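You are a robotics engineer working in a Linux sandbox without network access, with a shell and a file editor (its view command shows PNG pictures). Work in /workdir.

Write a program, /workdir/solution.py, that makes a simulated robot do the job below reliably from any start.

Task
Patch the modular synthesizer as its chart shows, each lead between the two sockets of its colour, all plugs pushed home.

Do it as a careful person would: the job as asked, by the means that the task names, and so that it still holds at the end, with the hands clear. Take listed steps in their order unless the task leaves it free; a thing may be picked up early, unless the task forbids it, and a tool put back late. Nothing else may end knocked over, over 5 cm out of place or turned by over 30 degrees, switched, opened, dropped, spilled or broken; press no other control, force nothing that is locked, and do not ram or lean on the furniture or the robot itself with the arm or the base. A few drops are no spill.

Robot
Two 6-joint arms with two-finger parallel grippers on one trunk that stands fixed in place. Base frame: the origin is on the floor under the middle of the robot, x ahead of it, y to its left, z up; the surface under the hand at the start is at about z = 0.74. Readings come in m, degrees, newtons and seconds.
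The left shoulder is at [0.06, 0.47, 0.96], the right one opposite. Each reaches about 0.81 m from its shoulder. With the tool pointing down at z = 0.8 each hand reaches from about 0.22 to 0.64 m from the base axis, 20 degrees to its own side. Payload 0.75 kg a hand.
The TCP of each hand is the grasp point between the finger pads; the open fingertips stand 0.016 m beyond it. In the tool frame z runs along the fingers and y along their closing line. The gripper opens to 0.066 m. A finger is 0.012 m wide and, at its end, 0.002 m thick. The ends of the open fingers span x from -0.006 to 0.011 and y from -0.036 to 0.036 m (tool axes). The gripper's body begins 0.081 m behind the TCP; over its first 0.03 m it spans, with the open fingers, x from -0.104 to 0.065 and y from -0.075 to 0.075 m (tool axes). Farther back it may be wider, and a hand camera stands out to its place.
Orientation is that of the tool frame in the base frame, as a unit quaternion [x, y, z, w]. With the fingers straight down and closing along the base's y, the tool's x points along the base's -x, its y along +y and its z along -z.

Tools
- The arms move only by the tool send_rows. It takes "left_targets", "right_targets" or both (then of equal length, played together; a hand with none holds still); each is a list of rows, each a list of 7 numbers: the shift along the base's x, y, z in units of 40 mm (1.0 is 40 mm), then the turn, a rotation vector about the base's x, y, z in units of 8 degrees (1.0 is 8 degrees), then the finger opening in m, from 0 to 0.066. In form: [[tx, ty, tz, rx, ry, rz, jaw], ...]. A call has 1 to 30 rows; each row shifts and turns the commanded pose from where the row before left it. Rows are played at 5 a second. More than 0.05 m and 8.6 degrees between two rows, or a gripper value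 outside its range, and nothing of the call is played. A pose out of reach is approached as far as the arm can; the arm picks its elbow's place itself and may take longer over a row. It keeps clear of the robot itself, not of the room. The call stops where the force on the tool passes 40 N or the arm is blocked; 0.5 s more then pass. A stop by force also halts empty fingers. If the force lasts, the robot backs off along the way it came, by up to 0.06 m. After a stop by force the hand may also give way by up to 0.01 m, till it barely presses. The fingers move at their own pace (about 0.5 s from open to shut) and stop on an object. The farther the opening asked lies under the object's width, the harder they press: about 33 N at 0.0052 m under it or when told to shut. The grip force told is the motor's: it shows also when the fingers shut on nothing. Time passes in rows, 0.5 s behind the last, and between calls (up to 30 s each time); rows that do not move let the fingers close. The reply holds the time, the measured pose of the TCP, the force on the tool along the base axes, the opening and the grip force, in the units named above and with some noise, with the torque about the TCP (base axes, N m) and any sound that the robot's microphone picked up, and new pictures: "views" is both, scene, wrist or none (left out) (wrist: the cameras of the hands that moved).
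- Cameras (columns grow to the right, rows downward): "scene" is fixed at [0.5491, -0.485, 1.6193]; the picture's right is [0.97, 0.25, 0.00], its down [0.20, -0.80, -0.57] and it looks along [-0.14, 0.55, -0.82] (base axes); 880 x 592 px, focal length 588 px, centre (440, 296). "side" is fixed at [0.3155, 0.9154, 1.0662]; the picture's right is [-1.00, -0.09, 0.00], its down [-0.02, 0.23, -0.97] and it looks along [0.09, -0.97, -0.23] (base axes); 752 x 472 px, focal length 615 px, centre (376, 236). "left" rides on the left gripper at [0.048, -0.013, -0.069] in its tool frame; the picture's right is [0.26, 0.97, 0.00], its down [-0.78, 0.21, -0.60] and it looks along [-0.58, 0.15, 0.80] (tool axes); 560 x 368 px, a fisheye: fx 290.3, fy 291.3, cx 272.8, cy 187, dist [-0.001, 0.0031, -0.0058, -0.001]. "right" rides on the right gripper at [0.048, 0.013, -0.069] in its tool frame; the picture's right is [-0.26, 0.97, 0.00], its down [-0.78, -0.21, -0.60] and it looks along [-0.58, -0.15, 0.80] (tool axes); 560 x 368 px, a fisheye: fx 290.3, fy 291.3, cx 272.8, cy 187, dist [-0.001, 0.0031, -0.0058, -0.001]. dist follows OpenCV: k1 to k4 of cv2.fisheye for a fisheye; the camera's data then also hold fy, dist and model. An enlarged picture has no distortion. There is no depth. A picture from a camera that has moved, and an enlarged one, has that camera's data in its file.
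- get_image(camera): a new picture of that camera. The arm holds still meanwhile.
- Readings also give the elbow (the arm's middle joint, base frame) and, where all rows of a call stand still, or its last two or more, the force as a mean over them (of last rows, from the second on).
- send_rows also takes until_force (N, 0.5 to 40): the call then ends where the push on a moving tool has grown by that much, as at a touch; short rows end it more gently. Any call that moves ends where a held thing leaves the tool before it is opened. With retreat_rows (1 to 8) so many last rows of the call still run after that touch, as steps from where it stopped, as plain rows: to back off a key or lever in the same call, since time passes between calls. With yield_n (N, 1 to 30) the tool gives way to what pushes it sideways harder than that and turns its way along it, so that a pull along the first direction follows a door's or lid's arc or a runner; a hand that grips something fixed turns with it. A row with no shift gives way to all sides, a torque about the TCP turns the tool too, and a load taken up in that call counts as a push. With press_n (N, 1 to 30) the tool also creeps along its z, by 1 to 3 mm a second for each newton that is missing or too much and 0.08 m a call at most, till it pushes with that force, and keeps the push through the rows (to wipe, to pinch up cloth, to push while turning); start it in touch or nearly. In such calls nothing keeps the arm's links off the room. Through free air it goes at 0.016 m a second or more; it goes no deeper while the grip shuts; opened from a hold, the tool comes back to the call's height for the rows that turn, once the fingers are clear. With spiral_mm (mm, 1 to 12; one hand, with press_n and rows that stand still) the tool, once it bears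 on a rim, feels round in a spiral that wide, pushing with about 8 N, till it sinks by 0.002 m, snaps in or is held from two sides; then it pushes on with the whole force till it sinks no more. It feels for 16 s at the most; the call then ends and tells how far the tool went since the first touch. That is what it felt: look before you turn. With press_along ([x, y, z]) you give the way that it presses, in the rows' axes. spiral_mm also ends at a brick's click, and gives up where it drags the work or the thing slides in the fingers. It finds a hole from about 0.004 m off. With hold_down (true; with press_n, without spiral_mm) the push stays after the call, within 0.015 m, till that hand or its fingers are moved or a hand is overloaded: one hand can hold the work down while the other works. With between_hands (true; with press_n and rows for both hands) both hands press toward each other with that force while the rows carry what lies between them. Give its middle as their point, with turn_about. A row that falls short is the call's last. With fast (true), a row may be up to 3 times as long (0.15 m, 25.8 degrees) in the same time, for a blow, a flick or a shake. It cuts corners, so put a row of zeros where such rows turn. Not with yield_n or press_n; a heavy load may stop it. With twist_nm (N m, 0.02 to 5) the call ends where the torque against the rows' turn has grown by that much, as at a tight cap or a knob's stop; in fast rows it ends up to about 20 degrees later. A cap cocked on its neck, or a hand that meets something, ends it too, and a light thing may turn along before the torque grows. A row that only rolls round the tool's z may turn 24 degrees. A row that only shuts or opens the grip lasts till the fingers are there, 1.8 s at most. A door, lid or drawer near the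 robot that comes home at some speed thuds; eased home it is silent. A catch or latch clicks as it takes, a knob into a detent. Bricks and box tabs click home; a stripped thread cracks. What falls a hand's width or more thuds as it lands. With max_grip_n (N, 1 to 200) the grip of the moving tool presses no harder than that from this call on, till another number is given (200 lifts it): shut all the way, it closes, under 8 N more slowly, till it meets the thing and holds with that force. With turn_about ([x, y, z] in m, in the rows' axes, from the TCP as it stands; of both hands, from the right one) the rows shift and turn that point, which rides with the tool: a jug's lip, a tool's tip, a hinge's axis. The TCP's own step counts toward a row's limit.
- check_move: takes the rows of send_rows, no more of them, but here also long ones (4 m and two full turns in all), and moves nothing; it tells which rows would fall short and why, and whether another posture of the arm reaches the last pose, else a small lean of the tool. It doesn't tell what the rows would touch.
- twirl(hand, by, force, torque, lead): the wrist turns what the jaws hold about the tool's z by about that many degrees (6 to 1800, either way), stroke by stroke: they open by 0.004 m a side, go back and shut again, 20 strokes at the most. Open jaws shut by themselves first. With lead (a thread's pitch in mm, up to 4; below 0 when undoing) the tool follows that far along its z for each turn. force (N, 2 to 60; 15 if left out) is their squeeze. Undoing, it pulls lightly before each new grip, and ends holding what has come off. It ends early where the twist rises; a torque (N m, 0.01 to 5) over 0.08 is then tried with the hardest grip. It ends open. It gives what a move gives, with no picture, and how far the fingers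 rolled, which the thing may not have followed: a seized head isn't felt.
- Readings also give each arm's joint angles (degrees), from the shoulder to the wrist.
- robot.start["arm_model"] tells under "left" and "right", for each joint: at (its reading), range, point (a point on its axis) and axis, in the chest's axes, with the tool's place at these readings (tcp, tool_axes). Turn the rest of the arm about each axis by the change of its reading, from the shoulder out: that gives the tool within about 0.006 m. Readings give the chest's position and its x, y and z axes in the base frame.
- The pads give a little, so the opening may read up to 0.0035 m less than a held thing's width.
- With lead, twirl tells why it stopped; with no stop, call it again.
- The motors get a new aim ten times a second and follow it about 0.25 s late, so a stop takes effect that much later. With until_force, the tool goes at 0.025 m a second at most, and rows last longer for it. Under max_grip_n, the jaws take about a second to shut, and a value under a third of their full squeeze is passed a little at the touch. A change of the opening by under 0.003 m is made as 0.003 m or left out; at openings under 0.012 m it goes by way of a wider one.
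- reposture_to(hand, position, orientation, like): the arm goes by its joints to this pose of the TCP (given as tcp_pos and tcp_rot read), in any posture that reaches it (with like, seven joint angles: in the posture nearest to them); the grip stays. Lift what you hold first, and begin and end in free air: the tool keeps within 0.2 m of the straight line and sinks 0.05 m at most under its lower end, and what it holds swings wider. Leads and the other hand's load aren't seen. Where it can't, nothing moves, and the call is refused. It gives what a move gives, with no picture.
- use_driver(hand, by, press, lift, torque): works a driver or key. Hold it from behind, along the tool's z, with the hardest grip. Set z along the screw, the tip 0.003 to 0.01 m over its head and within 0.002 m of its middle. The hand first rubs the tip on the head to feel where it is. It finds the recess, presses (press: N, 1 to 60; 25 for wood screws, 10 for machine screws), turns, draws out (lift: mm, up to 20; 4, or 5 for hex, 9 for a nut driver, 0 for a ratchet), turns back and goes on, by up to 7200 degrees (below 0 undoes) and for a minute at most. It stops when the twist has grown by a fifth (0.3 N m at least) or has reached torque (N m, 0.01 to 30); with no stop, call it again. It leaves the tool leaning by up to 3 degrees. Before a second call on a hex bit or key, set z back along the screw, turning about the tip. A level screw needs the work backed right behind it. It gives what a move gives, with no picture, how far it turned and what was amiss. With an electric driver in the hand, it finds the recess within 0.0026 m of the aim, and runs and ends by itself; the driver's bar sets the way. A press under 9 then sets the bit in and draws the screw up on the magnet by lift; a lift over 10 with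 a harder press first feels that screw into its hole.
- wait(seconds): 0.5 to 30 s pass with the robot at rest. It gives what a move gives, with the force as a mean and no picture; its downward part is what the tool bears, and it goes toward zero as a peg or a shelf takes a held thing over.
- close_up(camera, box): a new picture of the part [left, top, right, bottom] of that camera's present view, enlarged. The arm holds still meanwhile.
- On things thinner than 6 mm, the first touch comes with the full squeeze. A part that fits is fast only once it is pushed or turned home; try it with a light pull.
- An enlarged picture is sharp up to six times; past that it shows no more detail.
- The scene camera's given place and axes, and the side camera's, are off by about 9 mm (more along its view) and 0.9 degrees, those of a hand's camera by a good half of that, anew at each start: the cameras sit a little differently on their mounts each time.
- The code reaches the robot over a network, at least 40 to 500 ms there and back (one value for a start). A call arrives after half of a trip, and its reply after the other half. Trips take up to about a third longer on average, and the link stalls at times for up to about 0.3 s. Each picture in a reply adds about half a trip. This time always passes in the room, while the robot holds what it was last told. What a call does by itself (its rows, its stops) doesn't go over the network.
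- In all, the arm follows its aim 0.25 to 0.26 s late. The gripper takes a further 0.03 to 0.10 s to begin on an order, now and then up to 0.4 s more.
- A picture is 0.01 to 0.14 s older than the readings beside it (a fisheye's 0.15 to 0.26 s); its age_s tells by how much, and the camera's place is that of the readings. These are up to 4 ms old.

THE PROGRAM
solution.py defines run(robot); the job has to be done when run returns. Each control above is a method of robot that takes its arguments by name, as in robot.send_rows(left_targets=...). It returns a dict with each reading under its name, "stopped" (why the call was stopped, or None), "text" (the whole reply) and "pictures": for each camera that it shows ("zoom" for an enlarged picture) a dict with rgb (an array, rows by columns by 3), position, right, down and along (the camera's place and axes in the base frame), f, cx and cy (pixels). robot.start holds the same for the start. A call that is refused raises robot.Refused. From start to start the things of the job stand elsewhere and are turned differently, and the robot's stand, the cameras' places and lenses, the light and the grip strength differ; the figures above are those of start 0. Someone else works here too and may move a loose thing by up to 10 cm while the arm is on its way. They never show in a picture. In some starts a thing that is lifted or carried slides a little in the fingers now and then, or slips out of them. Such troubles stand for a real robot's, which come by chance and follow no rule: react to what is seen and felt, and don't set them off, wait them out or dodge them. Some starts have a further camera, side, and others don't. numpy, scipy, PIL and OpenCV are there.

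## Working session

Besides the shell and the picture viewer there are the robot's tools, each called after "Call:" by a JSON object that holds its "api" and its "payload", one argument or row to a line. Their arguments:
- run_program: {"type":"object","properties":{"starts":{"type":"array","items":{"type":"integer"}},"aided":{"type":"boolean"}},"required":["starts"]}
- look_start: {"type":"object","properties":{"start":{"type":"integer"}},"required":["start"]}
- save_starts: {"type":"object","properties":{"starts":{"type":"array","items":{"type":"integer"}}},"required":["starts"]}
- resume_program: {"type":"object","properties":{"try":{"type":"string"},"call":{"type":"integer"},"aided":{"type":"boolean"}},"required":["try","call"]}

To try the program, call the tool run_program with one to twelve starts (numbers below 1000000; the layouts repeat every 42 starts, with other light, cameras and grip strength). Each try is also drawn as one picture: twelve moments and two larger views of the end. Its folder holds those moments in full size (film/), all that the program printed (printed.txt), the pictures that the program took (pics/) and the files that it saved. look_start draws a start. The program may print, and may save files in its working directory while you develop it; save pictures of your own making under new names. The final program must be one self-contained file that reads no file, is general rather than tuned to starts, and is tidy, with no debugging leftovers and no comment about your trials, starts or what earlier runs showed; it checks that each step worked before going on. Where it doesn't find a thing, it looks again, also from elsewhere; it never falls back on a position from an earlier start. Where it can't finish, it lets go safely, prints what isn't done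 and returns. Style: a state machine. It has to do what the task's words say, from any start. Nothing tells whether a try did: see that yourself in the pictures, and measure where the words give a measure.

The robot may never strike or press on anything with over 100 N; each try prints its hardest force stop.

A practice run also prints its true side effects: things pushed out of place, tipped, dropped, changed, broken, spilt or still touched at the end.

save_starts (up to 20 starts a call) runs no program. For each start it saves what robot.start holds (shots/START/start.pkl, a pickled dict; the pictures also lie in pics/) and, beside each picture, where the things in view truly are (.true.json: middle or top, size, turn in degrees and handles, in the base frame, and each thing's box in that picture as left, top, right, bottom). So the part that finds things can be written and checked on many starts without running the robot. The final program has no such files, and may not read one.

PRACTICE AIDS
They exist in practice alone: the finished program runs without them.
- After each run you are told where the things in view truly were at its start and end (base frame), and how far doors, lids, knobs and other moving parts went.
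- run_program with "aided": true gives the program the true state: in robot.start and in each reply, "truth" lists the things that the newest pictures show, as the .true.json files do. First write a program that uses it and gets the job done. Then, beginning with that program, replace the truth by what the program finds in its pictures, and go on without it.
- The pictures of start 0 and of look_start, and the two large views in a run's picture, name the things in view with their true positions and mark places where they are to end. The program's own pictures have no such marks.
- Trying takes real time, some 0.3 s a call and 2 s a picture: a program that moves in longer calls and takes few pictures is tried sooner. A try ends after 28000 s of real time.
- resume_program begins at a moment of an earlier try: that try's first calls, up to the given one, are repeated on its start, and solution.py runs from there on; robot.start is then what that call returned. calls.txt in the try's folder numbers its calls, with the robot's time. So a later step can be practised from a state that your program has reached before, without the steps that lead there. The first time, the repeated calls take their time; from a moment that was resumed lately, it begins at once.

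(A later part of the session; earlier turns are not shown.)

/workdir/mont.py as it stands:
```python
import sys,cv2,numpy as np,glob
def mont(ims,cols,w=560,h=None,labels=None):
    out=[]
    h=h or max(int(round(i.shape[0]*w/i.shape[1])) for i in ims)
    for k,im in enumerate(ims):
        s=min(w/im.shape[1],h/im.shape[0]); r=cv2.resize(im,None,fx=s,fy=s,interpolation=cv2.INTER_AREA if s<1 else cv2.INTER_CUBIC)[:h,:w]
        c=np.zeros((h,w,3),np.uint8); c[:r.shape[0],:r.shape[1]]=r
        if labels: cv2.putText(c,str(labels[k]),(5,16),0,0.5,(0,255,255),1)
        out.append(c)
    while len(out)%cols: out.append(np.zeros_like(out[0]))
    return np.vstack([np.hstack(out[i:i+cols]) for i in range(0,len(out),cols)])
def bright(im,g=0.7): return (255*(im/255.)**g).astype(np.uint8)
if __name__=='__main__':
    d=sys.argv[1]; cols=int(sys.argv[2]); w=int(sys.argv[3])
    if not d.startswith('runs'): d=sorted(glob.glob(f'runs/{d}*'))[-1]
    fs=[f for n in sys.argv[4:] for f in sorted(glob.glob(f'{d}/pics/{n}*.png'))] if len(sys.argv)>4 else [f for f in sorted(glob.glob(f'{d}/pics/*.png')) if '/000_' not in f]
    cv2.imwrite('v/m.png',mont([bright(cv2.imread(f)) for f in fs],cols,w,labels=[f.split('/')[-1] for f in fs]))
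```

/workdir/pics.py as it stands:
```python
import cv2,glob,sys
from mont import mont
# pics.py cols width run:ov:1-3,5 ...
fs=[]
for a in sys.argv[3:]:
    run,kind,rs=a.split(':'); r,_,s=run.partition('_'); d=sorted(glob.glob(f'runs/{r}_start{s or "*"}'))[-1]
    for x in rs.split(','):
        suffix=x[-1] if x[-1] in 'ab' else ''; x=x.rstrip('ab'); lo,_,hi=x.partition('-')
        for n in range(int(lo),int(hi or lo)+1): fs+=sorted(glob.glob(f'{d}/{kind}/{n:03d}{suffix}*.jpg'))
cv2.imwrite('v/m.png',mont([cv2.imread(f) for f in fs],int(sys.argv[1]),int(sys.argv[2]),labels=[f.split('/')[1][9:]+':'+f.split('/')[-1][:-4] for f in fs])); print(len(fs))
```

Call:
{"api": "run_program", "payload": {
  "starts": [51,52,53,54,55,56,57,58,59,60,61,62]
}}

```text
start 51: the program ran to its end; ended at 1599 s after 788 calls; force stops 0; side effects: none; picture: runs/039_start51/film.png
truly, at the start (base frame, m): red synthesizer lead middle [0.3, 0.334, 0.743]; red synthesizer plug middle [0.271, 0.236, 0.747], turned 30.0 degrees; red synthesizer plug middle [0.311, 0.233, 0.747], turned 147.0 degrees; yellow synthesizer lead middle [0.228, -0.339, 0.743]; yellow synthesizer plug middle [0.236, -0.237, 0.747], turned 76.0 degrees; yellow synthesizer plug middle [0.274, -0.248, 0.747], turned 28.0 degrees; blue synthesizer lead middle [0.392, 0.29, 0.743]; blue synthesizer plug middle [0.358, 0.194, 0.747], turned 27.0 degrees; blue synthesizer plug middle [0.397, 0.188, 0.747], turned 144.0 degrees; white synthesizer lead middle [0.356, -0.361, 0.743]; white synthesizer plug middle [0.38, -0.262, 0.747], turned 102.0 degrees; white synthesizer plug middle [0.416, -0.279, 0.747], turned 31.0 degrees; purple synthesizer lead middle [0.457, 0.285, 0.743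]; purple synthesizer plug middle [0.437, 0.185, 0.747], turned 23.0 degrees; purple synthesizer plug middle [0.477, 0.185, 0.747], turned 156.0 degrees; orange synthesizer lead middle [0.551, -0.362, 0.743]
truly, at the end (base frame, m): red synthesizer lead middle [0.44, 0.041, 0.89]; red synthesizer plug middle [0.382, 0.029, 0.821], turned 90.0 degrees; red synthesizer plug middle [0.43, 0.087, 0.821], turned -7.0 degrees; yellow synthesizer lead middle [0.358, 0.026, 0.904]; yellow synthesizer plug middle [0.378, 0.083, 0.821], turned -17.0 degrees; yellow synthesizer plug middle [0.33, 0.026, 0.821], turned 91.0 degrees; blue synthesizer lead middle [0.336, 0.024, 0.917]; blue synthesizer plug middle [0.334, -0.028, 0.821], turned 121.0 degrees; blue synthesizer plug middle [0.326, 0.08, 0.821], turned -17.0 degrees; white synthesizer lead middle [0.4, -0.003, 0.877]; white synthesizer plug middle [0.434, 0.033, 0.821], turned -117.0 degrees; white synthesizer plug middle [0.389, -0.079, 0.821], turned 61.0 degrees; purple synthesizer lead middle [0.392, -0.028, 0.896]; purple synthesizer plug middle [0.437, -0.021, 0.821], turned -179.0 degrees; purple synthesizer plug middle [0.337, -0.082, 0.821], turned -21.0 degrees; orange synthesizer lead middle [0.361, -0.067, 0.858]
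All leads are patched.
seated 14 setbacks 0

start 52: the program ran to its end; ended at 1454 s after 818 calls; force stops 0; side effects: none; picture: runs/039_start52/film.png
truly, at the start (base frame, m): red synthesizer lead middle [0.279, 0.272, 0.743]; red synthesizer plug middle [0.286, 0.17, 0.747], turned 50.0 degrees; red synthesizer plug middle [0.324, 0.18, 0.747], turned 167.0 degrees; yellow synthesizer lead middle [0.33, -0.381, 0.743]; yellow synthesizer plug middle [0.33, -0.279, 0.747], turned 115.0 degrees; yellow synthesizer plug middle [0.37, -0.287, 0.747], turned 44.0 degrees; blue synthesizer lead middle [0.388, 0.299, 0.743]; blue synthesizer plug middle [0.394, 0.197, 0.747], turned 50.0 degrees; blue synthesizer plug middle [0.432, 0.207, 0.747], turned 167.0 degrees; white synthesizer lead middle [0.446, -0.371, 0.743]; white synthesizer plug middle [0.426, -0.271, 0.747], turned 30.0 degrees; white synthesizer plug middle [0.466, -0.271, 0.747], turned 15.0 degrees; purple synthesizer lead middle [0.485, 0.299, 0.743]; purple synthesizer plug middle [0.495, 0.198, 0.747], turned 52.0 degrees; purple synthesizer plug middle [0.533, 0.209, 0.747], turned 169.0 degrees; orange synthesizer lead middle [0.515, -0.371, 0.743]
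truly, at the end (base frame, m): red synthesizer lead middle [0.452, 0.021, 0.911]; red synthesizer plug middle [0.423, 0.008, 0.821], turned -105.0 degrees; red synthesizer plug middle [0.475, 0.062, 0.821], turned 92.0 degrees; yellow synthesizer lead middle [0.402, 0.003, 0.898]; yellow synthesizer plug middle [0.423, 0.062, 0.821], turned 0.0 degrees; yellow synthesizer plug middle [0.371, 0.008, 0.821], turned 88.0 degrees; blue synthesizer lead middle [0.383, 0.014, 0.914]; blue synthesizer plug middle [0.371, -0.046, 0.821], turned 154.0 degrees; blue synthesizer plug middle [0.371, 0.063, 0.821], turned -41.0 degrees; white synthesizer lead middle [0.479, -0.06, 0.851]; white synthesizer plug middle [0.423, -0.1, 0.821], turned 81.0 degrees; white synthesizer plug middle [0.475, 0.008, 0.821], turned -145.0 degrees; purple synthesizer lead middle [0.426, -0.058, 0.909]; purple synthesizer plug middle [0.475, -0.046, 0.821], turned 144.0 degrees; purple synthesizer plug middle [0.371, -0.1, 0.821], turned -61.0 degrees; orange synthesizer lead middle [0.409, -0.103, 0.914]
push_home: the plug has not snapped home
All leads are patched.
seated 14 setbacks 1

start 53: the program ran to its end; ended at 1570 s after 834 calls; force stops 0; side effects: none; picture: runs/039_start53/film.png
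truly, at the start (base frame, m): red synthesizer lead middle [0.335, 0.351, 0.745]; red synthesizer plug middle [0.267, 0.271, 0.747], turned 149.0 degrees; red synthesizer plug middle [0.305, 0.256, 0.747], turned 156.0 degrees; yellow synthesizer lead middle [0.32, -0.324, 0.743]; yellow synthesizer plug middle [0.296, -0.225, 0.747], turned 129.0 degrees; yellow synthesizer plug middle [0.336, -0.223, 0.747], turned 58.0 degrees; blue synthesizer lead middle [0.384, 0.36, 0.745]; blue synthesizer plug middle [0.365, 0.262, 0.747], turned 0.0 degrees; blue synthesizer plug middle [0.399, 0.258, 0.747], turned -1.0 degrees; white synthesizer lead middle [0.415, -0.345, 0.743]; white synthesizer plug middle [0.405, -0.243, 0.747], turned 121.0 degrees; white synthesizer plug middle [0.445, -0.247, 0.747], turned 50.0 degrees; purple synthesizer lead middle [0.469, 0.339, 0.743]; purple synthesizer plug middle [0.452, 0.239, 0.747], turned 37.0 degrees; purple synthesizer plug middle [0.492, 0.24, 0.747], turned 154.0 degrees; orange synthesizer lead middle [0.514, -0.31, 0.743]
truly, at the end (base frame, m): red synthesizer lead middle [0.403, 0.097, 0.915]; red synthesizer plug middle [0.422, 0.131, 0.821], turned 92.0 degrees; red synthesizer plug middle [0.365, 0.082, 0.821], turned -63.0 degrees; yellow synthesizer lead middle [0.364, 0.097, 0.881]; yellow synthesizer plug middle [0.37, 0.136, 0.821], turned -138.0 degrees; yellow synthesizer plug middle [0.314, 0.087, 0.821], turned 63.0 degrees; blue synthesizer lead middle [0.324, 0.086, 0.911]; blue synthesizer plug middle [0.309, 0.033, 0.821], turned 112.0 degrees; blue synthesizer plug middle [0.318, 0.141, 0.821], turned 70.0 degrees; white synthesizer lead middle [0.37, 0.033, 0.873]; white synthesizer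 plug middle [0.417, 0.078, 0.821], turned -96.0 degrees; white synthesizer plug middle [0.356, -0.025, 0.821], turned 61.0 degrees; purple synthesizer lead middle [0.367, -0.003, 0.916]; purple synthesizer plug middle [0.412, 0.024, 0.821], turned 121.0 degrees; purple synthesizer plug middle [0.304, -0.021, 0.821], turned 164.0 degrees; orange synthesizer lead middle [0.325, -0.021, 0.917]
find_hole: another cord lies under the plug
find_hole: another cord lies under the plug
find_hole: another cord lies under the plug
All leads are patched.
seated 14 setbacks 3

start 54: the program ran to its end; ended at 1419 s after 636 calls; force stops 0; side effects: none; picture: runs/039_start54/film.png
truly, at the start (base frame, m): red synthesizer lead middle [0.275, 0.294, 0.743]; red synthesizer plug middle [0.286, 0.193, 0.747], turned 115.0 degrees; red synthesizer plug middle [0.324, 0.205, 0.747], turned 176.0 degrees; yellow synthesizer lead middle [0.335, -0.245, 0.743]; yellow synthesizer plug middle [0.316, -0.144, 0.747], turned 126.0 degrees; yellow synthesizer plug middle [0.356, -0.145, 0.747], turned 55.0 degrees; blue synthesizer lead middle [0.408, 0.339, 0.743]; blue synthesizer plug middle [0.393, 0.238, 0.747], turned 38.0 degrees; blue synthesizer plug middle [0.433, 0.24, 0.747], turned 155.0 degrees; white synthesizer lead middle [0.426, -0.314, 0.743]; white synthesizer plug middle [0.417, -0.212, 0.747], turned 120.0 degrees; white synthesizer plug middle [0.456, -0.217, 0.747], turned 49.0 degrees; purple synthesizer lead middle [0.488, 0.318, 0.743]; purple synthesizer plug middle [0.477, 0.216, 0.747], turned 40.0 degrees; purple synthesizer plug middle [0.517, 0.22, 0.747], turned 157.0 degrees; orange synthesizer lead middle [0.546,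 -0.342, 0.743]
truly, at the end (base frame, m): red synthesizer lead middle [0.275, 0.294, 0.743]; red synthesizer plug middle [0.286, 0.193, 0.747], turned 115.0 degrees; red synthesizer plug middle [0.324, 0.205, 0.747], turned 176.0 degrees; yellow synthesizer lead middle [0.335, -0.245, 0.743]; yellow synthesizer plug middle [0.316, -0.144, 0.747], turned 126.0 degrees; yellow synthesizer plug middle [0.356, -0.145, 0.747], turned 55.0 degrees; blue synthesizer lead middle [0.408, 0.339, 0.743]; blue synthesizer plug middle [0.393, 0.238, 0.747], turned 38.0 degrees; blue synthesizer plug middle [0.433, 0.24, 0.747], turned 155.0 degrees; white synthesizer lead middle [0.426, -0.314, 0.743]; white synthesizer plug middle [0.417, -0.212, 0.747], turned 120.0 degrees; white synthesizer plug middle [0.456, -0.217, 0.747], turned 49.0 degrees; purple synthesizer lead middle [0.467, -0.05, 0.886]; purple synthesizer plug middle [0.416, -0.042, 0.821], turned -9.0 degrees; purple synthesizer plug middle [0.522, 0.007, 0.821], turned 104.0 degrees; orange synthesizer lead middle [0.45, -0.051, 0.914]
pick: the white plug is not where it was expected
pick: the white plug is not where it was expected
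pick: the white plug is not where it was expected
pick: the white plug is not where it was expected
pick: the left hand missed the barrel
pick: the left hand missed the barrel
pick: the left hand missed the barrel
pick: the left hand does not get at the barrel
pick: the white lead lies out of reach
pick: the white plug is not where it was expected
pick: the white lead lies out of reach
pick: the white lead is nowhere to be seen
seated 6 setbacks 12

start 55: the program ran to its end; ended at 1667 s after 788 calls; force stops 1, the hardest at 40 N; side effects: none; picture: runs/039_start55/film.png
truly, at the start (base frame, m): red synthesizer lead middle [0.299, 0.321, 0.743]; red synthesizer plug middle [0.247, 0.234, 0.747], turned 18.0 degrees; red synthesizer plug middle [0.273, 0.225, 0.747], turned -5.0 degrees; yellow synthesizer lead middle [0.229, -0.245, 0.743]; yellow synthesizer plug middle [0.274, -0.153, 0.747], turned -22.0 degrees; yellow synthesizer plug middle [0.305, -0.177, 0.747], turned -22.0 degrees; blue synthesizer lead middle [0.371, 0.313, 0.744]; blue synthesizer plug middle [0.343, 0.215, 0.747], turned 174.0 degrees; blue synthesizer plug middle [0.379, 0.212, 0.747], turned 174.0 degrees; white synthesizer lead middle [0.443, -0.322, 0.743]; white synthesizer plug middle [0.395, -0.232, 0.747], turned 143.0 degrees; white synthesizer plug middle [0.433, -0.22, 0.747], turned 72.0 degrees; purple synthesizer lead middle [0.414, 0.357, 0.743]; purple synthesizer plug middle [0.415, 0.255, 0.747], turned 58.0 degrees; purple synthesizer plug middle [0.454, 0.263, 0.747], turned 171.0 degrees; orange synthesizer lead middle [0.526, -0.309, 0.743]
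truly, at the end (base frame, m): red synthesizer lead middle [0.47, 0.08, 0.919]; red synthesizer plug middle [0.494, 0.115, 0.821], turned 47.0 degrees; red synthesizer plug middle [0.441, 0.062, 0.821], turned 91.0 degrees; yellow synthesizer lead middle [0.401, 0.101, 0.917]; yellow synthesizer plug middle [0.442, 0.116, 0.821], turned -125.0 degrees; yellow synthesizer plug middle [0.389, 0.063, 0.821], turned 66.0 degrees; blue synthesizer lead middle [0.357, 0.064, 0.873]; blue synthesizer plug middle [0.39, 0.117, 0.822], turned -42.0 degrees; blue synthesizer plug middle [0.388, 0.009, 0.821], turned 125.0 degrees; white synthesizer lead middle [0.438, 0.02, 0.895]; white synthesizer plug middle [0.493, 0.062, 0.821], turned -126.0 degrees; white synthesizer plug middle [0.44, -0.046, 0.821], turned 117.0 degrees; purple synthesizer lead middle [0.421, 0.015, 0.895]; purple synthesizer plug middle [0.387, -0.045, 0.821], turned -93.0 degrees; purple synthesizer plug middle [0.492, 0.008, 0.821], turned 32.0 degrees; orange synthesizer lead middle [0.416, -0.048, 0.857]
All leads are patched.
seated 14 setbacks 0

start 56: the program ran to its end; ended at 1361 s after 781 calls; force stops 0; side effects: none; picture: runs/039_start56/film.png
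truly, at the start (base frame, m): red synthesizer lead middle [0.311, 0.275, 0.743]; red synthesizer plug middle [0.291, 0.175, 0.747], turned 35.0 degrees; red synthesizer plug middle [0.331, 0.175, 0.747], turned 152.0 degrees; yellow synthesizer lead middle [0.391, -0.329, 0.743]; yellow synthesizer plug middle [0.353, -0.235, 0.747], turned 137.0 degrees; yellow synthesizer plug middle [0.392, -0.227, 0.747], turned 66.0 degrees; blue synthesizer lead middle [0.38, 0.341, 0.743]; blue synthesizer plug middle [0.392, 0.24, 0.747], turned 53.0 degrees; blue synthesizer plug middle [0.43, 0.252, 0.747], turned 170.0 degrees; white synthesizer lead middle [0.501, -0.312, 0.743]; white synthesizer plug middle [0.447, -0.226, 0.747], turned 147.0 degrees; white synthesizer plug middle [0.484, -0.212, 0.747], turned 77.0 degrees; purple synthesizer lead middle [0.484, 0.366, 0.743]; purple synthesizer plug middle [0.49, 0.264, 0.747], turned 50.0 degrees; purple synthesizer plug middle [0.529, 0.274, 0.747], turned 167.0 degrees; orange synthesizer lead middle [0.572, -0.315, 0.743]
truly, at the end (base frame, m): red synthesizer lead middle [0.458, 0.1, 0.849]; red synthesizer plug middle [0.454, 0.074, 0.821], turned 71.0 degrees; red synthesizer plug middle [0.51, 0.124, 0.821], turned 38.0 degrees; yellow synthesizer lead middle [0.446, 0.094, 0.914]; yellow synthesizer plug middle [0.403, 0.079, 0.821], turned 84.0 degrees; yellow synthesizer plug middle [0.459, 0.128, 0.821], turned -26.0 degrees; blue synthesizer lead middle [0.418, 0.083, 0.912]; blue synthesizer plug middle [0.398, 0.025, 0.821], turned 147.0 degrees; blue synthesizer plug middle [0.407, 0.133, 0.821], turned 23.0 degrees; white synthesizer lead middle [0.465, 0.04, 0.874]; white synthesizer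 plug middle [0.506, 0.07, 0.821], turned -116.0 degrees; white synthesizer plug middle [0.445, -0.033, 0.821], turned 87.0 degrees; purple synthesizer lead middle [0.449, 0.014, 0.887]; purple synthesizer plug middle [0.394, -0.029, 0.821], turned -94.0 degrees; purple synthesizer plug middle [0.502, 0.016, 0.821], turned 108.0 degrees; orange synthesizer lead middle [0.401, -0.023, 0.913]
All leads are patched.
seated 14 setbacks 0

start 57: the program ran to its end; ended at 1620 s after 859 calls; force stops 2, the hardest at 40 N; side effects: none; picture: runs/039_start57/film.png
truly, at the start (base frame, m): red synthesizer lead middle [0.314, 0.253, 0.743]; red synthesizer plug middle [0.309, 0.151, 0.747], turned 44.0 degrees; red synthesizer plug middle [0.349, 0.157, 0.747], turned 161.0 degrees; yellow synthesizer lead middle [0.338, -0.327, 0.743]; yellow synthesizer plug middle [0.324, -0.226, 0.747], turned 123.0 degrees; yellow synthesizer plug middle [0.364, -0.229, 0.747], turned 52.0 degrees; blue synthesizer lead middle [0.427, 0.305, 0.743]; blue synthesizer plug middle [0.398, 0.207, 0.747], turned 30.0 degrees; blue synthesizer plug middle [0.438, 0.204, 0.747], turned 147.0 degrees; white synthesizer lead middle [0.418, -0.332, 0.743]; white synthesizer plug middle [0.408, -0.231, 0.747], turned 120.0 degrees; white synthesizer plug middle [0.448, -0.235, 0.747], turned 50.0 degrees; purple synthesizer lead middle [0.492, 0.319, 0.743]; purple synthesizer plug middle [0.481, 0.218, 0.747], turned 41.0 degrees; purple synthesizer plug middle [0.52, 0.222, 0.747], turned 157.0 degrees; orange synthesizer lead middle [0.579, -0.357, 0.743]
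truly, at the end (base frame, m): red synthesizer lead middle [0.503, 0.052, 0.919]; red synthesizer plug middle [0.528, 0.083, 0.821], turned 74.0 degrees; red synthesizer plug middle [0.478, 0.027, 0.821], turned 39.0 degrees; yellow synthesizer lead middle [0.432, 0.065, 0.915]; yellow synthesizer plug middle [0.476, 0.081, 0.821], turned -118.0 degrees; yellow synthesizer plug middle [0.426, 0.026, 0.821], turned 83.0 degrees; blue synthesizer lead middle [0.419, 0.018, 0.915]; blue synthesizer plug middle [0.428, -0.028, 0.821], turned 30.0 degrees; blue synthesizer plug middle [0.424, 0.08, 0.821], turned 86.0 degrees; white synthesizer lead middle [0.511, -0.023, 0.912]; white synthesizer plug middle [0.481, -0.081, 0.821], turned 127.0 degrees; white synthesizer plug middle [0.53, 0.029, 0.821], turned 72.0 degrees; purple synthesizer lead middle [0.467, -0.029, 0.845]; purple synthesizer plug middle [0.429, -0.082, 0.821], turned 143.0 degrees; purple synthesizer plug middle [0.532, -0.025, 0.821], turned 98.0 degrees; orange synthesizer lead middle [0.441, -0.061, 0.869]
pick: stopped in row 1 (right hand): the force on the tool passed its limit at 40 N
catch: the hanging plug cannot be seen
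hand_back: the left hand missed the pin
All leads are patched.
seated 14 setbacks 3

start 58: the program ran to its end; ended at 1446 s after 826 calls; force stops 0; side effects: none; picture: runs/039_start58/film.png
truly, at the start (base frame, m): red synthesizer lead middle [0.372, 0.283, 0.743]; red synthesizer plug middle [0.336, 0.188, 0.747], turned 26.0 degrees; red synthesizer plug middle [0.375, 0.181, 0.747], turned 143.0 degrees; yellow synthesizer lead middle [0.447, -0.337, 0.743]; yellow synthesizer plug middle [0.41, -0.242, 0.747], turned 137.0 degrees; yellow synthesizer plug middle [0.449, -0.235, 0.747], turned 65.0 degrees; blue synthesizer lead middle [0.439, 0.369, 0.743]; blue synthesizer plug middle [0.429, 0.268, 0.747], turned 41.0 degrees; blue synthesizer plug middle [0.469, 0.272, 0.747], turned 158.0 degrees; white synthesizer lead middle [0.513, -0.295, 0.743]; white synthesizer plug middle [0.493, -0.195, 0.747], turned 145.0 degrees; white synthesizer plug middle [0.533, -0.195, 0.747], turned 36.0 degrees; purple synthesizer lead middle [0.517, 0.383, 0.743]; purple synthesizer plug middle [0.517, 0.281, 0.747], turned 47.0 degrees; purple synthesizer plug middle [0.556, 0.289, 0.747], turned 164.0 degrees; orange synthesizer lead middle [0.572, -0.32, 0.743]
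truly, at the end (base frame, m): red synthesizer lead middle [0.518, 0.086, 0.919]; red synthesizer plug middle [0.542, 0.118, 0.821], turned 98.0 degrees; red synthesizer plug middle [0.492, 0.062, 0.821], turned 42.0 degrees; yellow synthesizer lead middle [0.463, 0.067, 0.908]; yellow synthesizer plug middle [0.49, 0.116, 0.821], turned 14.0 degrees; yellow synthesizer plug middle [0.441, 0.059, 0.821], turned 110.0 degrees; blue synthesizer lead middle [0.424, 0.045, 0.908]; blue synthesizer plug middle [0.438, 0.113, 0.821], turned -13.0 degrees; blue synthesizer plug middle [0.443, 0.005, 0.821], turned 171.0 degrees; white synthesizer lead middle [0.559, 0.012, 0.883]; white synthesizer plug middle [0.498, -0.046, 0.821], turned 103.0 degrees; white synthesizer plug middle [0.544, 0.064, 0.821], turned 93.0 degrees; purple synthesizer lead middle [0.504, -0.047, 0.871]; purple synthesizer plug middle [0.446, -0.049, 0.821], turned -6.0 degrees; purple synthesizer plug middle [0.547, 0.01, 0.821], turned 113.0 degrees; orange synthesizer lead middle [0.454, -0.04, 0.857]
All leads are patched.
seated 14 setbacks 0

start 59: the program ran to its end; ended at 1485 s after 818 calls; force stops 0; side effects: none; picture: runs/039_start59/film.png
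truly, at the start (base frame, m): red synthesizer lead middle [0.327, 0.323, 0.743]; red synthesizer plug middle [0.311, 0.222, 0.747], turned 38.0 degrees; red synthesizer plug middle [0.351, 0.223, 0.747], turned 155.0 degrees; yellow synthesizer lead middle [0.292, -0.302, 0.743]; yellow synthesizer plug middle [0.327, -0.206, 0.747], turned 95.0 degrees; yellow synthesizer plug middle [0.361, -0.227, 0.747], turned 24.0 degrees; blue synthesizer lead middle [0.417, 0.342, 0.743]; blue synthesizer plug middle [0.385, 0.245, 0.747], turned 29.0 degrees; blue synthesizer plug middle [0.425, 0.24, 0.747], turned 146.0 degrees; white synthesizer lead middle [0.49, -0.327, 0.743]; white synthesizer plug middle [0.431, -0.244, 0.747], turned 151.0 degrees; white synthesizer plug middle [0.467, -0.227, 0.747], turned 80.0 degrees; purple synthesizer lead middle [0.524, 0.333, 0.748]; purple synthesizer plug middle [0.473, 0.244, 0.747], turned 161.0 degrees; purple synthesizer plug middle [0.509, 0.233, 0.747], turned 175.0 degrees; orange synthesizer lead middle [0.566, -0.3, 0.743]
truly, at the end (base frame, m): red synthesizer lead middle [0.504, 0.102, 0.918]; red synthesizer plug middle [0.52, 0.14, 0.821], turned 83.0 degrees; red synthesizer plug middle [0.471, 0.083, 0.822], turned 59.0 degrees; yellow synthesizer lead middle [0.465, 0.093, 0.91]; yellow synthesizer plug middle [0.42, 0.08, 0.821], turned 68.0 degrees; yellow synthesizer plug middle [0.468, 0.137, 0.821], turned 24.0 degrees; blue synthesizer lead middle [0.386, 0.07, 0.867]; blue synthesizer plug middle [0.416, 0.134, 0.821], turned -33.0 degrees; blue synthesizer plug middle [0.423, 0.026, 0.821], turned 116.0 degrees; white synthesizer lead middle [0.482, 0.012, 0.89]; white synthesizer plug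 middle [0.523, 0.086, 0.821], turned -85.0 degrees; white synthesizer plug middle [0.478, -0.025, 0.821], turned 107.0 degrees; purple synthesizer lead middle [0.471, 0.003, 0.872]; purple synthesizer plug middle [0.526, 0.032, 0.821], turned 131.0 degrees; purple synthesizer plug middle [0.425, -0.028, 0.821], turned 6.0 degrees; orange synthesizer lead middle [0.475, -0.041, 0.901]
All leads are patched.
seated 14 setbacks 0

start 60: the program ran to its end; ended at 1837 s after 919 calls; force stops 0; side effects: sy yellow a is still touched; sy yellow lead is still touched; sy yellow b does not stay where it was left; picture: runs/039_start60/film.png
truly, at the start (base frame, m): red synthesizer lead middle [0.271, 0.219, 0.743]; red synthesizer plug middle [0.29, 0.119, 0.747], turned -173.0 degrees; red synthesizer plug middle [0.327, 0.134, 0.747], turned -172.0 degrees; yellow synthesizer lead middle [0.363, -0.422, 0.743]; yellow synthesizer plug middle [0.316, -0.331, 0.747], turned 142.0 degrees; yellow synthesizer plug middle [0.354, -0.32, 0.747], turned 71.0 degrees; blue synthesizer lead middle [0.467, 0.23, 0.745]; blue synthesizer plug middle [0.394, 0.162, 0.747], turned -34.0 degrees; blue synthesizer plug middle [0.43, 0.131, 0.747], turned -29.0 degrees; white synthesizer lead middle [0.483, -0.444, 0.743]; white synthesizer plug middle [0.447, -0.348, 0.747], turned 136.0 degrees; white synthesizer plug middle [0.487, -0.342, 0.747], turned 65.0 degrees; purple synthesizer lead middle [0.503, 0.236, 0.744]; purple synthesizer plug middle [0.508, 0.136, 0.747], turned -25.0 degrees; purple synthesizer plug middle [0.523, 0.137, 0.747], turned 5.0 degrees; orange synthesizer lead middle [0.55, -0.392, 0.743]
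truly, at the end (base frame, m): red synthesizer lead middle [0.46, -0.009, 0.92]; red synthesizer plug middle [0.483, 0.021, 0.821], turned 169.0 degrees; red synthesizer plug middle [0.433, -0.035, 0.821], turned 100.0 degrees; yellow synthesizer lead middle [0.381, 0.153, 1.154]; yellow synthesizer plug middle [0.343, 0.179, 1.248], turned -78.0 degrees; yellow synthesizer plug middle [0.406, 0.132, 1.018], turned 70.0 degrees; blue synthesizer lead middle [0.478, 0.212, 0.743]; blue synthesizer plug middle [0.396, 0.154, 0.747], turned 74.0 degrees; blue synthesizer plug middle [0.417, 0.13, 0.747], turned -17.0 degrees; white synthesizer lead middle [0.442, -0.084, 0.859]; white synthesizer plug middle [0.437, -0.143, 0.821], turned -179.0 degrees; white synthesizer plug middle [0.485, -0.034, 0.821], turned 52.0 degrees; purple synthesizer lead middle [0.429, -0.139, 0.862]; purple synthesizer plug middle [0.385, -0.145, 0.821], turned 107.0 degrees; purple synthesizer plug middle [0.487, -0.088, 0.821], turned 81.0 degrees; orange synthesizer lead middle [0.402, -0.131, 0.854]
insert: the plug slipped out of the right hand
catch: the left hand missed the barrel
catch: the left hand missed the barrel
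catch: the plug does not hang where it can be caught
catch: the left hand missed the barrel
catch: the hanging plug is out of sight
catch: the left hand missed the barrel
catch: the left hand missed the barrel
catch: the left hand missed the barrel
catch: the left hand missed the barrel
catch: the left hand missed the barrel
catch: the left hand missed the barrel
seated 10 setbacks 12

start 61: the program ran to its end; ended at 1499 s after 765 calls; force stops 0; side effects: none; picture: runs/039_start61/film.png
truly, at the start (base frame, m): red synthesizer lead middle [0.254, 0.269, 0.743]; red synthesizer plug middle [0.232, 0.17, 0.747], turned 34.0 degrees; red synthesizer plug middle [0.272, 0.169, 0.747], turned 151.0 degrees; yellow synthesizer lead middle [0.237, -0.305, 0.743]; yellow synthesizer plug middle [0.231, -0.203, 0.747], turned 118.0 degrees; yellow synthesizer plug middle [0.271, -0.209, 0.747], turned 47.0 degrees; blue synthesizer lead middle [0.351, 0.373, 0.743]; blue synthesizer plug middle [0.322, 0.275, 0.747], turned 30.0 degrees; blue synthesizer plug middle [0.362, 0.272, 0.747], turned 147.0 degrees; white synthesizer lead middle [0.394, -0.292, 0.743]; white synthesizer plug middle [0.378, -0.191, 0.747], turned 124.0 degrees; white synthesizer plug middle [0.418, -0.193, 0.747], turned 54.0 degrees; purple synthesizer lead middle [0.441, 0.328, 0.743]; purple synthesizer plug middle [0.436, 0.226, 0.747], turned 44.0 degrees; purple synthesizer plug middle [0.475, 0.232, 0.747], turned 161.0 degrees; orange synthesizer lead middle [0.495, -0.291, 0.743]
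truly, at the end (base frame, m): red synthesizer lead middle [0.438, 0.12, 0.898]; red synthesizer plug middle [0.463, 0.129, 0.821], turned 80.0 degrees; red synthesizer plug middle [0.408, 0.078, 0.821], turned -88.0 degrees; yellow synthesizer lead middle [0.392, 0.099, 0.913]; yellow synthesizer plug middle [0.357, 0.081, 0.821], turned 147.0 degrees; yellow synthesizer plug middle [0.411, 0.132, 0.821], turned -21.0 degrees; blue synthesizer lead middle [0.356, 0.088, 0.855]; blue synthesizer plug middle [0.359, 0.135, 0.821], turned -3.0 degrees; blue synthesizer plug middle [0.354, 0.027, 0.821], turned 92.0 degrees; white synthesizer lead middle [0.417, 0.028, 0.882]; white synthesizer plug middle [0.46, 0.075, 0.821], turned -91.0 degrees; white synthesizer plug middle [0.403, -0.03, 0.821], turned 74.0 degrees; purple synthesizer lead middle [0.41, -0.021, 0.902]; purple synthesizer plug middle [0.351, -0.027, 0.821], turned 90.0 degrees; purple synthesizer plug middle [0.457, 0.021, 0.821], turned 119.0 degrees; orange synthesizer lead middle [0.363, -0.019, 0.909]
All leads are patched.
seated 14 setbacks 0

start 62: the program ran to its end; ended at 1600 s after 768 calls; force stops 0; side effects: none; picture: runs/039_start62/film.png
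truly, at the start (base frame, m): red synthesizer lead middle [0.284, 0.232, 0.743]; red synthesizer plug middle [0.263, 0.133, 0.747], turned 34.0 degrees; red synthesizer plug middle [0.302, 0.132, 0.747], turned 151.0 degrees; yellow synthesizer lead middle [0.321, -0.405, 0.743]; yellow synthesizer plug middle [0.253, -0.328, 0.747], turned 156.0 degrees; yellow synthesizer plug middle [0.288, -0.308, 0.747], turned 86.0 degrees; blue synthesizer lead middle [0.345, 0.228, 0.743]; blue synthesizer plug middle [0.358, 0.127, 0.747], turned 54.0 degrees; blue synthesizer plug middle [0.396, 0.14, 0.747], turned 171.0 degrees; white synthesizer lead middle [0.433, -0.42, 0.743]; white synthesizer plug middle [0.396, -0.324, 0.747], turned 136.0 degrees; white synthesizer plug middle [0.436, -0.318, 0.747], turned 65.0 degrees; purple synthesizer lead middle [0.477, 0.228, 0.743]; purple synthesizer plug middle [0.451, 0.13, 0.747], turned 32.0 degrees; purple synthesizer plug middle [0.491, 0.128, 0.747], turned 149.0 degrees; orange synthesizer lead middle [0.526, -0.38, 0.743]
truly, at the end (base frame, m): red synthesizer lead middle [0.405, 0.008, 0.857]; red synthesizer plug middle [0.437, 0.03, 0.821], turned -2.0 degrees; red synthesizer plug middle [0.386, -0.025, 0.821], turned 87.0 degrees; yellow synthesizer lead middle [0.39, -0.025, 0.894]; yellow synthesizer plug middle [0.334, -0.026, 0.821], turned 57.0 degrees; yellow synthesizer plug middle [0.385, 0.029, 0.821], turned -126.0 degrees; blue synthesizer lead middle [0.347, -0.02, 0.91]; blue synthesizer plug middle [0.335, -0.08, 0.821], turned -171.0 degrees; blue synthesizer plug middle [0.332, 0.028, 0.821], turned 55.0 degrees; white synthesizer lead middle [0.414, -0.066, 0.915]; white synthesizer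 plug middle [0.438, -0.024, 0.821], turned -114.0 degrees; white synthesizer plug middle [0.388, -0.133, 0.821], turned 102.0 degrees; purple synthesizer lead middle [0.395, -0.095, 0.888]; purple synthesizer plug middle [0.336, -0.134, 0.821], turned 94.0 degrees; purple synthesizer plug middle [0.439, -0.078, 0.821], turned -179.0 degrees; orange synthesizer lead middle [0.364, -0.132, 0.914]
All leads are patched.
seated 14 setbacks 0
```

```bash
cd /workdir; grep -n "white\|!!\|lying\|take\|pick " runs/039_start54/notes.txt | cut -c1-150 | awk -F: '$1<60 || $1>200' | head -120; sed -n 1,16p runs/039_start54/notes.txt | cut -c1-150
```

```text
16:     0 chart 0.60 [739 34.6 834] {'red': [(0, 0), (1, 1)], 'yellow': [(0, 1), (1, 2)], 'blue': [(0, 2), (2, 2)], 'white': [(1, 0), (3, 1)], 'purple
17:39 pick pink t=81 real=84
18:     7 lying [591 269 746 -113 64.3] [628 253 747 -113 56.0]
19:    11 lying [590 267 744 -113 69.8] [627 251 745 -113 67.2]
20:    11 pick left pin 0.0 inserter right ((3, 0), (4, 1))
21:    12 take 55.0 [-0.4 0.9 -44.0] 0.75
22:    13 take 20.0 [0.8 2.2 -20.3] 0.64
23:    14 take 0.0 [0.6 1.7 -1.0] 0.67
33:    20 take 0.0 [1.8 0.8 -0.5] 0.91
57:    32 take 20.0 [0.2 1.8 -18.2] 0.95
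58:    33 take 0.0 [1.8 0.1 1.6] 0.75
201:   121 lying [585 -240 746 79.8 81.9] [544 -234 746 79.5 78.1]
202:   121 pick right barrel 0.0 inserter right ((2, 1), (4, 2))
203:   122 take 55.0 [-2.4 -3.3 -51.2] 0.83
204:   123 take 20.0 [2.2 0.5 -20.0] 0.82
205:   124 take 0.0 [-0.24 -1.23 -1.07] 0.69
212:   128 take 20.0 [-3.2 1.2 -21.6] 0.63
213:   129 take 0.0 [-1.9 0.5 -0.1] 0.63
224:   136 take 0.0 [2.4 -0.4 3.1] 1.09
225:   137 take 0.0 [0.81 0.99 0.36] 1.11
251:   149 take 20.0 [0.1 -2.1 -15.7] 0.96
252:   150 take 0.0 [-0.8 -1.4 2.7] 0.95
253:   151 take 0.0 [-1.8 0.5 -0.6] 0.95
276:476 pick white t=954 real=1267
277:   162 lying [604 135 825 87.6 47.9]
278:   162 pick left barrel 12.7 inserter left ((3, 1), (1, 0))
279:   163 take 55.0 [-5.9 -3.7 -49.3] 0.62
280:   164 take 20.0 [3.8 -2.9 -22.7] 0.56
281:   165 take 0.0 [-1.0 3.8 -4.8] 0.56
282:   166 take 0.0 [-2.1 3.6 -5.3] 0.57
283:   167 take 0.0 [-1.5 3.7 -5.6] 0.58
284:!! 491 pick: the left hand does not get at the barrel
285:493 recover white t=981 real=1297
289:504 pick white t=999 real=1310
290:   169 lying
291:   170 lying
292:   171 lying
293:   172 lying
294:   173 lying [724 -6.4 818 50.6 55.8] [402 -41.5 828 85.3 46.4]
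295:   174 lying
296:   175 lying
297:   176 lying [885 -406 748 167 45.8]
298:   177 lying
299:   178 lying [417 -218 748 88.1 54.7]
300:   179 lying [725 -8.7 824 43.6 53.5]
301:!! 534 pick: the white lead lies out of reach
302:536 recover white t=1102 real=1428
303:536 pick white t=1102 real=1428
304:   181 lying
305:   182 lying [724 185 819 -12.4 49.8]
306:   183 lying
307:   184 lying [411 -250 747 -107 48.5] [452 -254 746 -108 45.7]
308:   184 pick right pin 0.0 inserter left ((3, 1), (1, 0))
309:!! 549 pick: the white plug is not where it was expected
310:551 recover white t=1148 real=1484
311:556 pick white t=1156 real=1487
312:   187 lying [726 -7.6 818 48.6 51.2]
313:   188 lying
314:   189 lying
315:   190 lying
316:   191 lying
317:   192 lying
318:   193 lying
319:   194 lying
320:   195 lying [418 -217 747 86.0 53.9] [458 -222 748 85.9 50.0]
321:   196 lying [726 -10.1 818 46.6 49.6]
322:!! 584 pick: the white lead lies out of reach
323:586 recover white t=1248 real=1590
324:586 pick white t=1248 real=1590
325:   198 lying
326:   199 lying
327:   200 lying [692 -249 822 0.5 50.5]
328:   201 lying
329:   202 lying
330:   203 lying
331:   204 lying
332:   205 lying
333:   206 lying [620 -80.5 826 -164 51.1]
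334:   207 lying
335:   208 lying
336:   209 lying
337:   210 lying
338:   211 lying
339:   212 lying
340:   213 lying [460 -205 745 82.9 87.7]
341:   214 lying
342:!! 634 pick: the white lead is nowhere to be seen
343:636 recover white t=1414 real=1775
0 calibrate  t=0 real=0
     0 lens [2.6 1.9 -2.4] 0.39 [1.6 1.5 1.4]
     0 lens [-6.6 4.5 4.6] 0.40 [1.3 1.3 1.4]
15 survey  t=17 real=13
     0 overview 15 [473 8.1 809]
     0 view right 0 15 14
     0 view right -45 20 15
     0 view right 45 20 15
     0 view right 0 40 15
     0 view left 0 15 15
     0 view left -45 20 15
     0 view left 45 20 15
     0 view left 0 40 15
     0 survey [473 8.7 816] -2.9 [-0.2 -0.9 0.3 1.4 -0.5 0.8] [-0.10 -1.03 0.64 1.01 -0.87 0.26]
36 read_chart  t=73 real=73
     0 chart 0.60 [739 34.6 834] {'red': [(0, 0), (1, 1)], 'yellow': [(0, 1), (1, 2)], 'blue': [(0, 2), (2, 2)], 'white': [(1, 0), (3, 1)], 'purple': 
```

```bash
cd /workdir && grep -n "white\|!!\|lying\|take\|pick " runs/039_start54/notes.txt | cut -c1-150 | awk -F: '$1>=60 && $1<=200' | head -90; python3 pics.py 4 400 039_54:ov:5-8,44-55
```

```text
76:127 pick purple t=248 real=372
77:    45 lying [479 208 744 -85.3 47.6]
78:    45 pick left barrel 0.4 inserter left ((2, 0), (3, 2))
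79:    46 take 55.0 [-4.1 -0.1 -48.5] 0.88
80:    47 take 20.0 [1.2 -1.1 -20.0] 0.87
81:    48 take 0.0 [0.3 -1.4 -1.0] 0.81
88:    52 take 20.0 [-0.2 -1.1 -19.5] 0.73
89:    53 take 0.0 [0.1 -1.1 1.5] 0.67
99:    59 take 0.0 [4.4 0.3 1.8] 0.98
100:    60 take 0.0 [-3.2 0.1 -2.1] 0.93
101:    61 take 0.0 [1.3 0.3 2.0] 0.99
124:    72 take 20.0 [1.4 2.1 -15.7] 0.95
125:    73 take 0.0 [-0.93 1.05 0.90] 0.93
144:234 pick white t=448 real=659
145:    84 lying
146:    87 lying [421 -209 745 83.1 62.1] [461 -213 746 82.9 55.5]
147:    87 pick right pin 0.0 inserter left ((3, 1), (1, 0))
148:!! 243 pick: the white plug is not where it was expected
149:245 recover white t=479 real=694
150:250 pick white t=487 real=699
151:    90 lying [420 -207 745 82.1 59.0] [460 -212 746 81.9 58.9]
152:    90 pick right pin 0.0 inserter left ((3, 1), (1, 0))
153:!! 257 pick: the white plug is not where it was expected
154:259 recover white t=512 real=733
155:264 pick white t=521 real=737
156:    93 lying [417 -207 745 85.4 61.5] [458 -211 746 85.1 57.4]
157:    93 pick right pin 0.0 inserter left ((3, 1), (1, 0))
158:!! 271 pick: the white plug is not where it was expected
159:273 recover white t=546 real=780
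160:278 pick white t=554 real=784
161:    96 lying [460 -213 745 81.7 56.4]
162:    96 pick right pin 0.0 inserter left ((3, 1), (1, 0))
163:!! 284 pick: the white plug is not where it was expected
164:286 recover white t=575 real=811
165:291 pick white t=584 real=815
166:    99 lying [724 -8.8 817 48.7 54.6]
167:   100 lying
168:   101 lying
169:   102 lying
170:   103 lying [602 89.0 821 -86.3 65.8]
171:   104 lying [604 87.7 822 -84.6 58.8] [604 136 823 86.8 51.3]
172:   104 pick left barrel 8.4 inserter left ((3, 1), (1, 0))
173:   105 take 55.0 [2.5 0.8 -50.3] 0.60
174:   106 take 20.0 [-2.9 -1.4 -23.6] 0.56
175:   107 take 0.0 [0.1 1.1 -5.3] 0.59
176:   108 take 0.0 [-0.5 3.5 -4.3] 0.57
177:   109 take 0.0 [-0.5 3.6 -4.0] 0.59
179:!! 320 pick: the left hand missed the barrel
180:322 recover white t=663 real=901
182:327 pick white t=670 real=906
183:   111 lying [604 87.1 820 -83.5 52.6]
184:   111 pick left barrel 14.0 inserter left ((3, 1), (1, 0))
185:   112 take 55.0 [0.6 4.3 -41.0] 0.58
186:   113 take 20.0 [3.9 0.3 -24.5] 0.58
187:   114 take 0.0 [-0.5 2.6 -0.8] 0.56
189:!! 338 pick: the left hand missed the barrel
190:340 recover white t=695 real=932
191:344 pick white t=702 real=936
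192:   116 lying [604 88.4 822 -84.5 53.8]
193:   116 pick left barrel 13.9 inserter left ((3, 1), (1, 0))
194:   117 take 55.0 [-0.9 4.8 -42.7] 0.59
195:   118 take 20.0 [0.0 0.2 -23.3] 0.57
196:   119 take 0.0 [0.43 0.29 -0.50] 0.56
198:!! 356 pick: the left hand missed the barrel
199:358 recover white t=734 real=962
200:362 pick orange t=740 real=966
16
```

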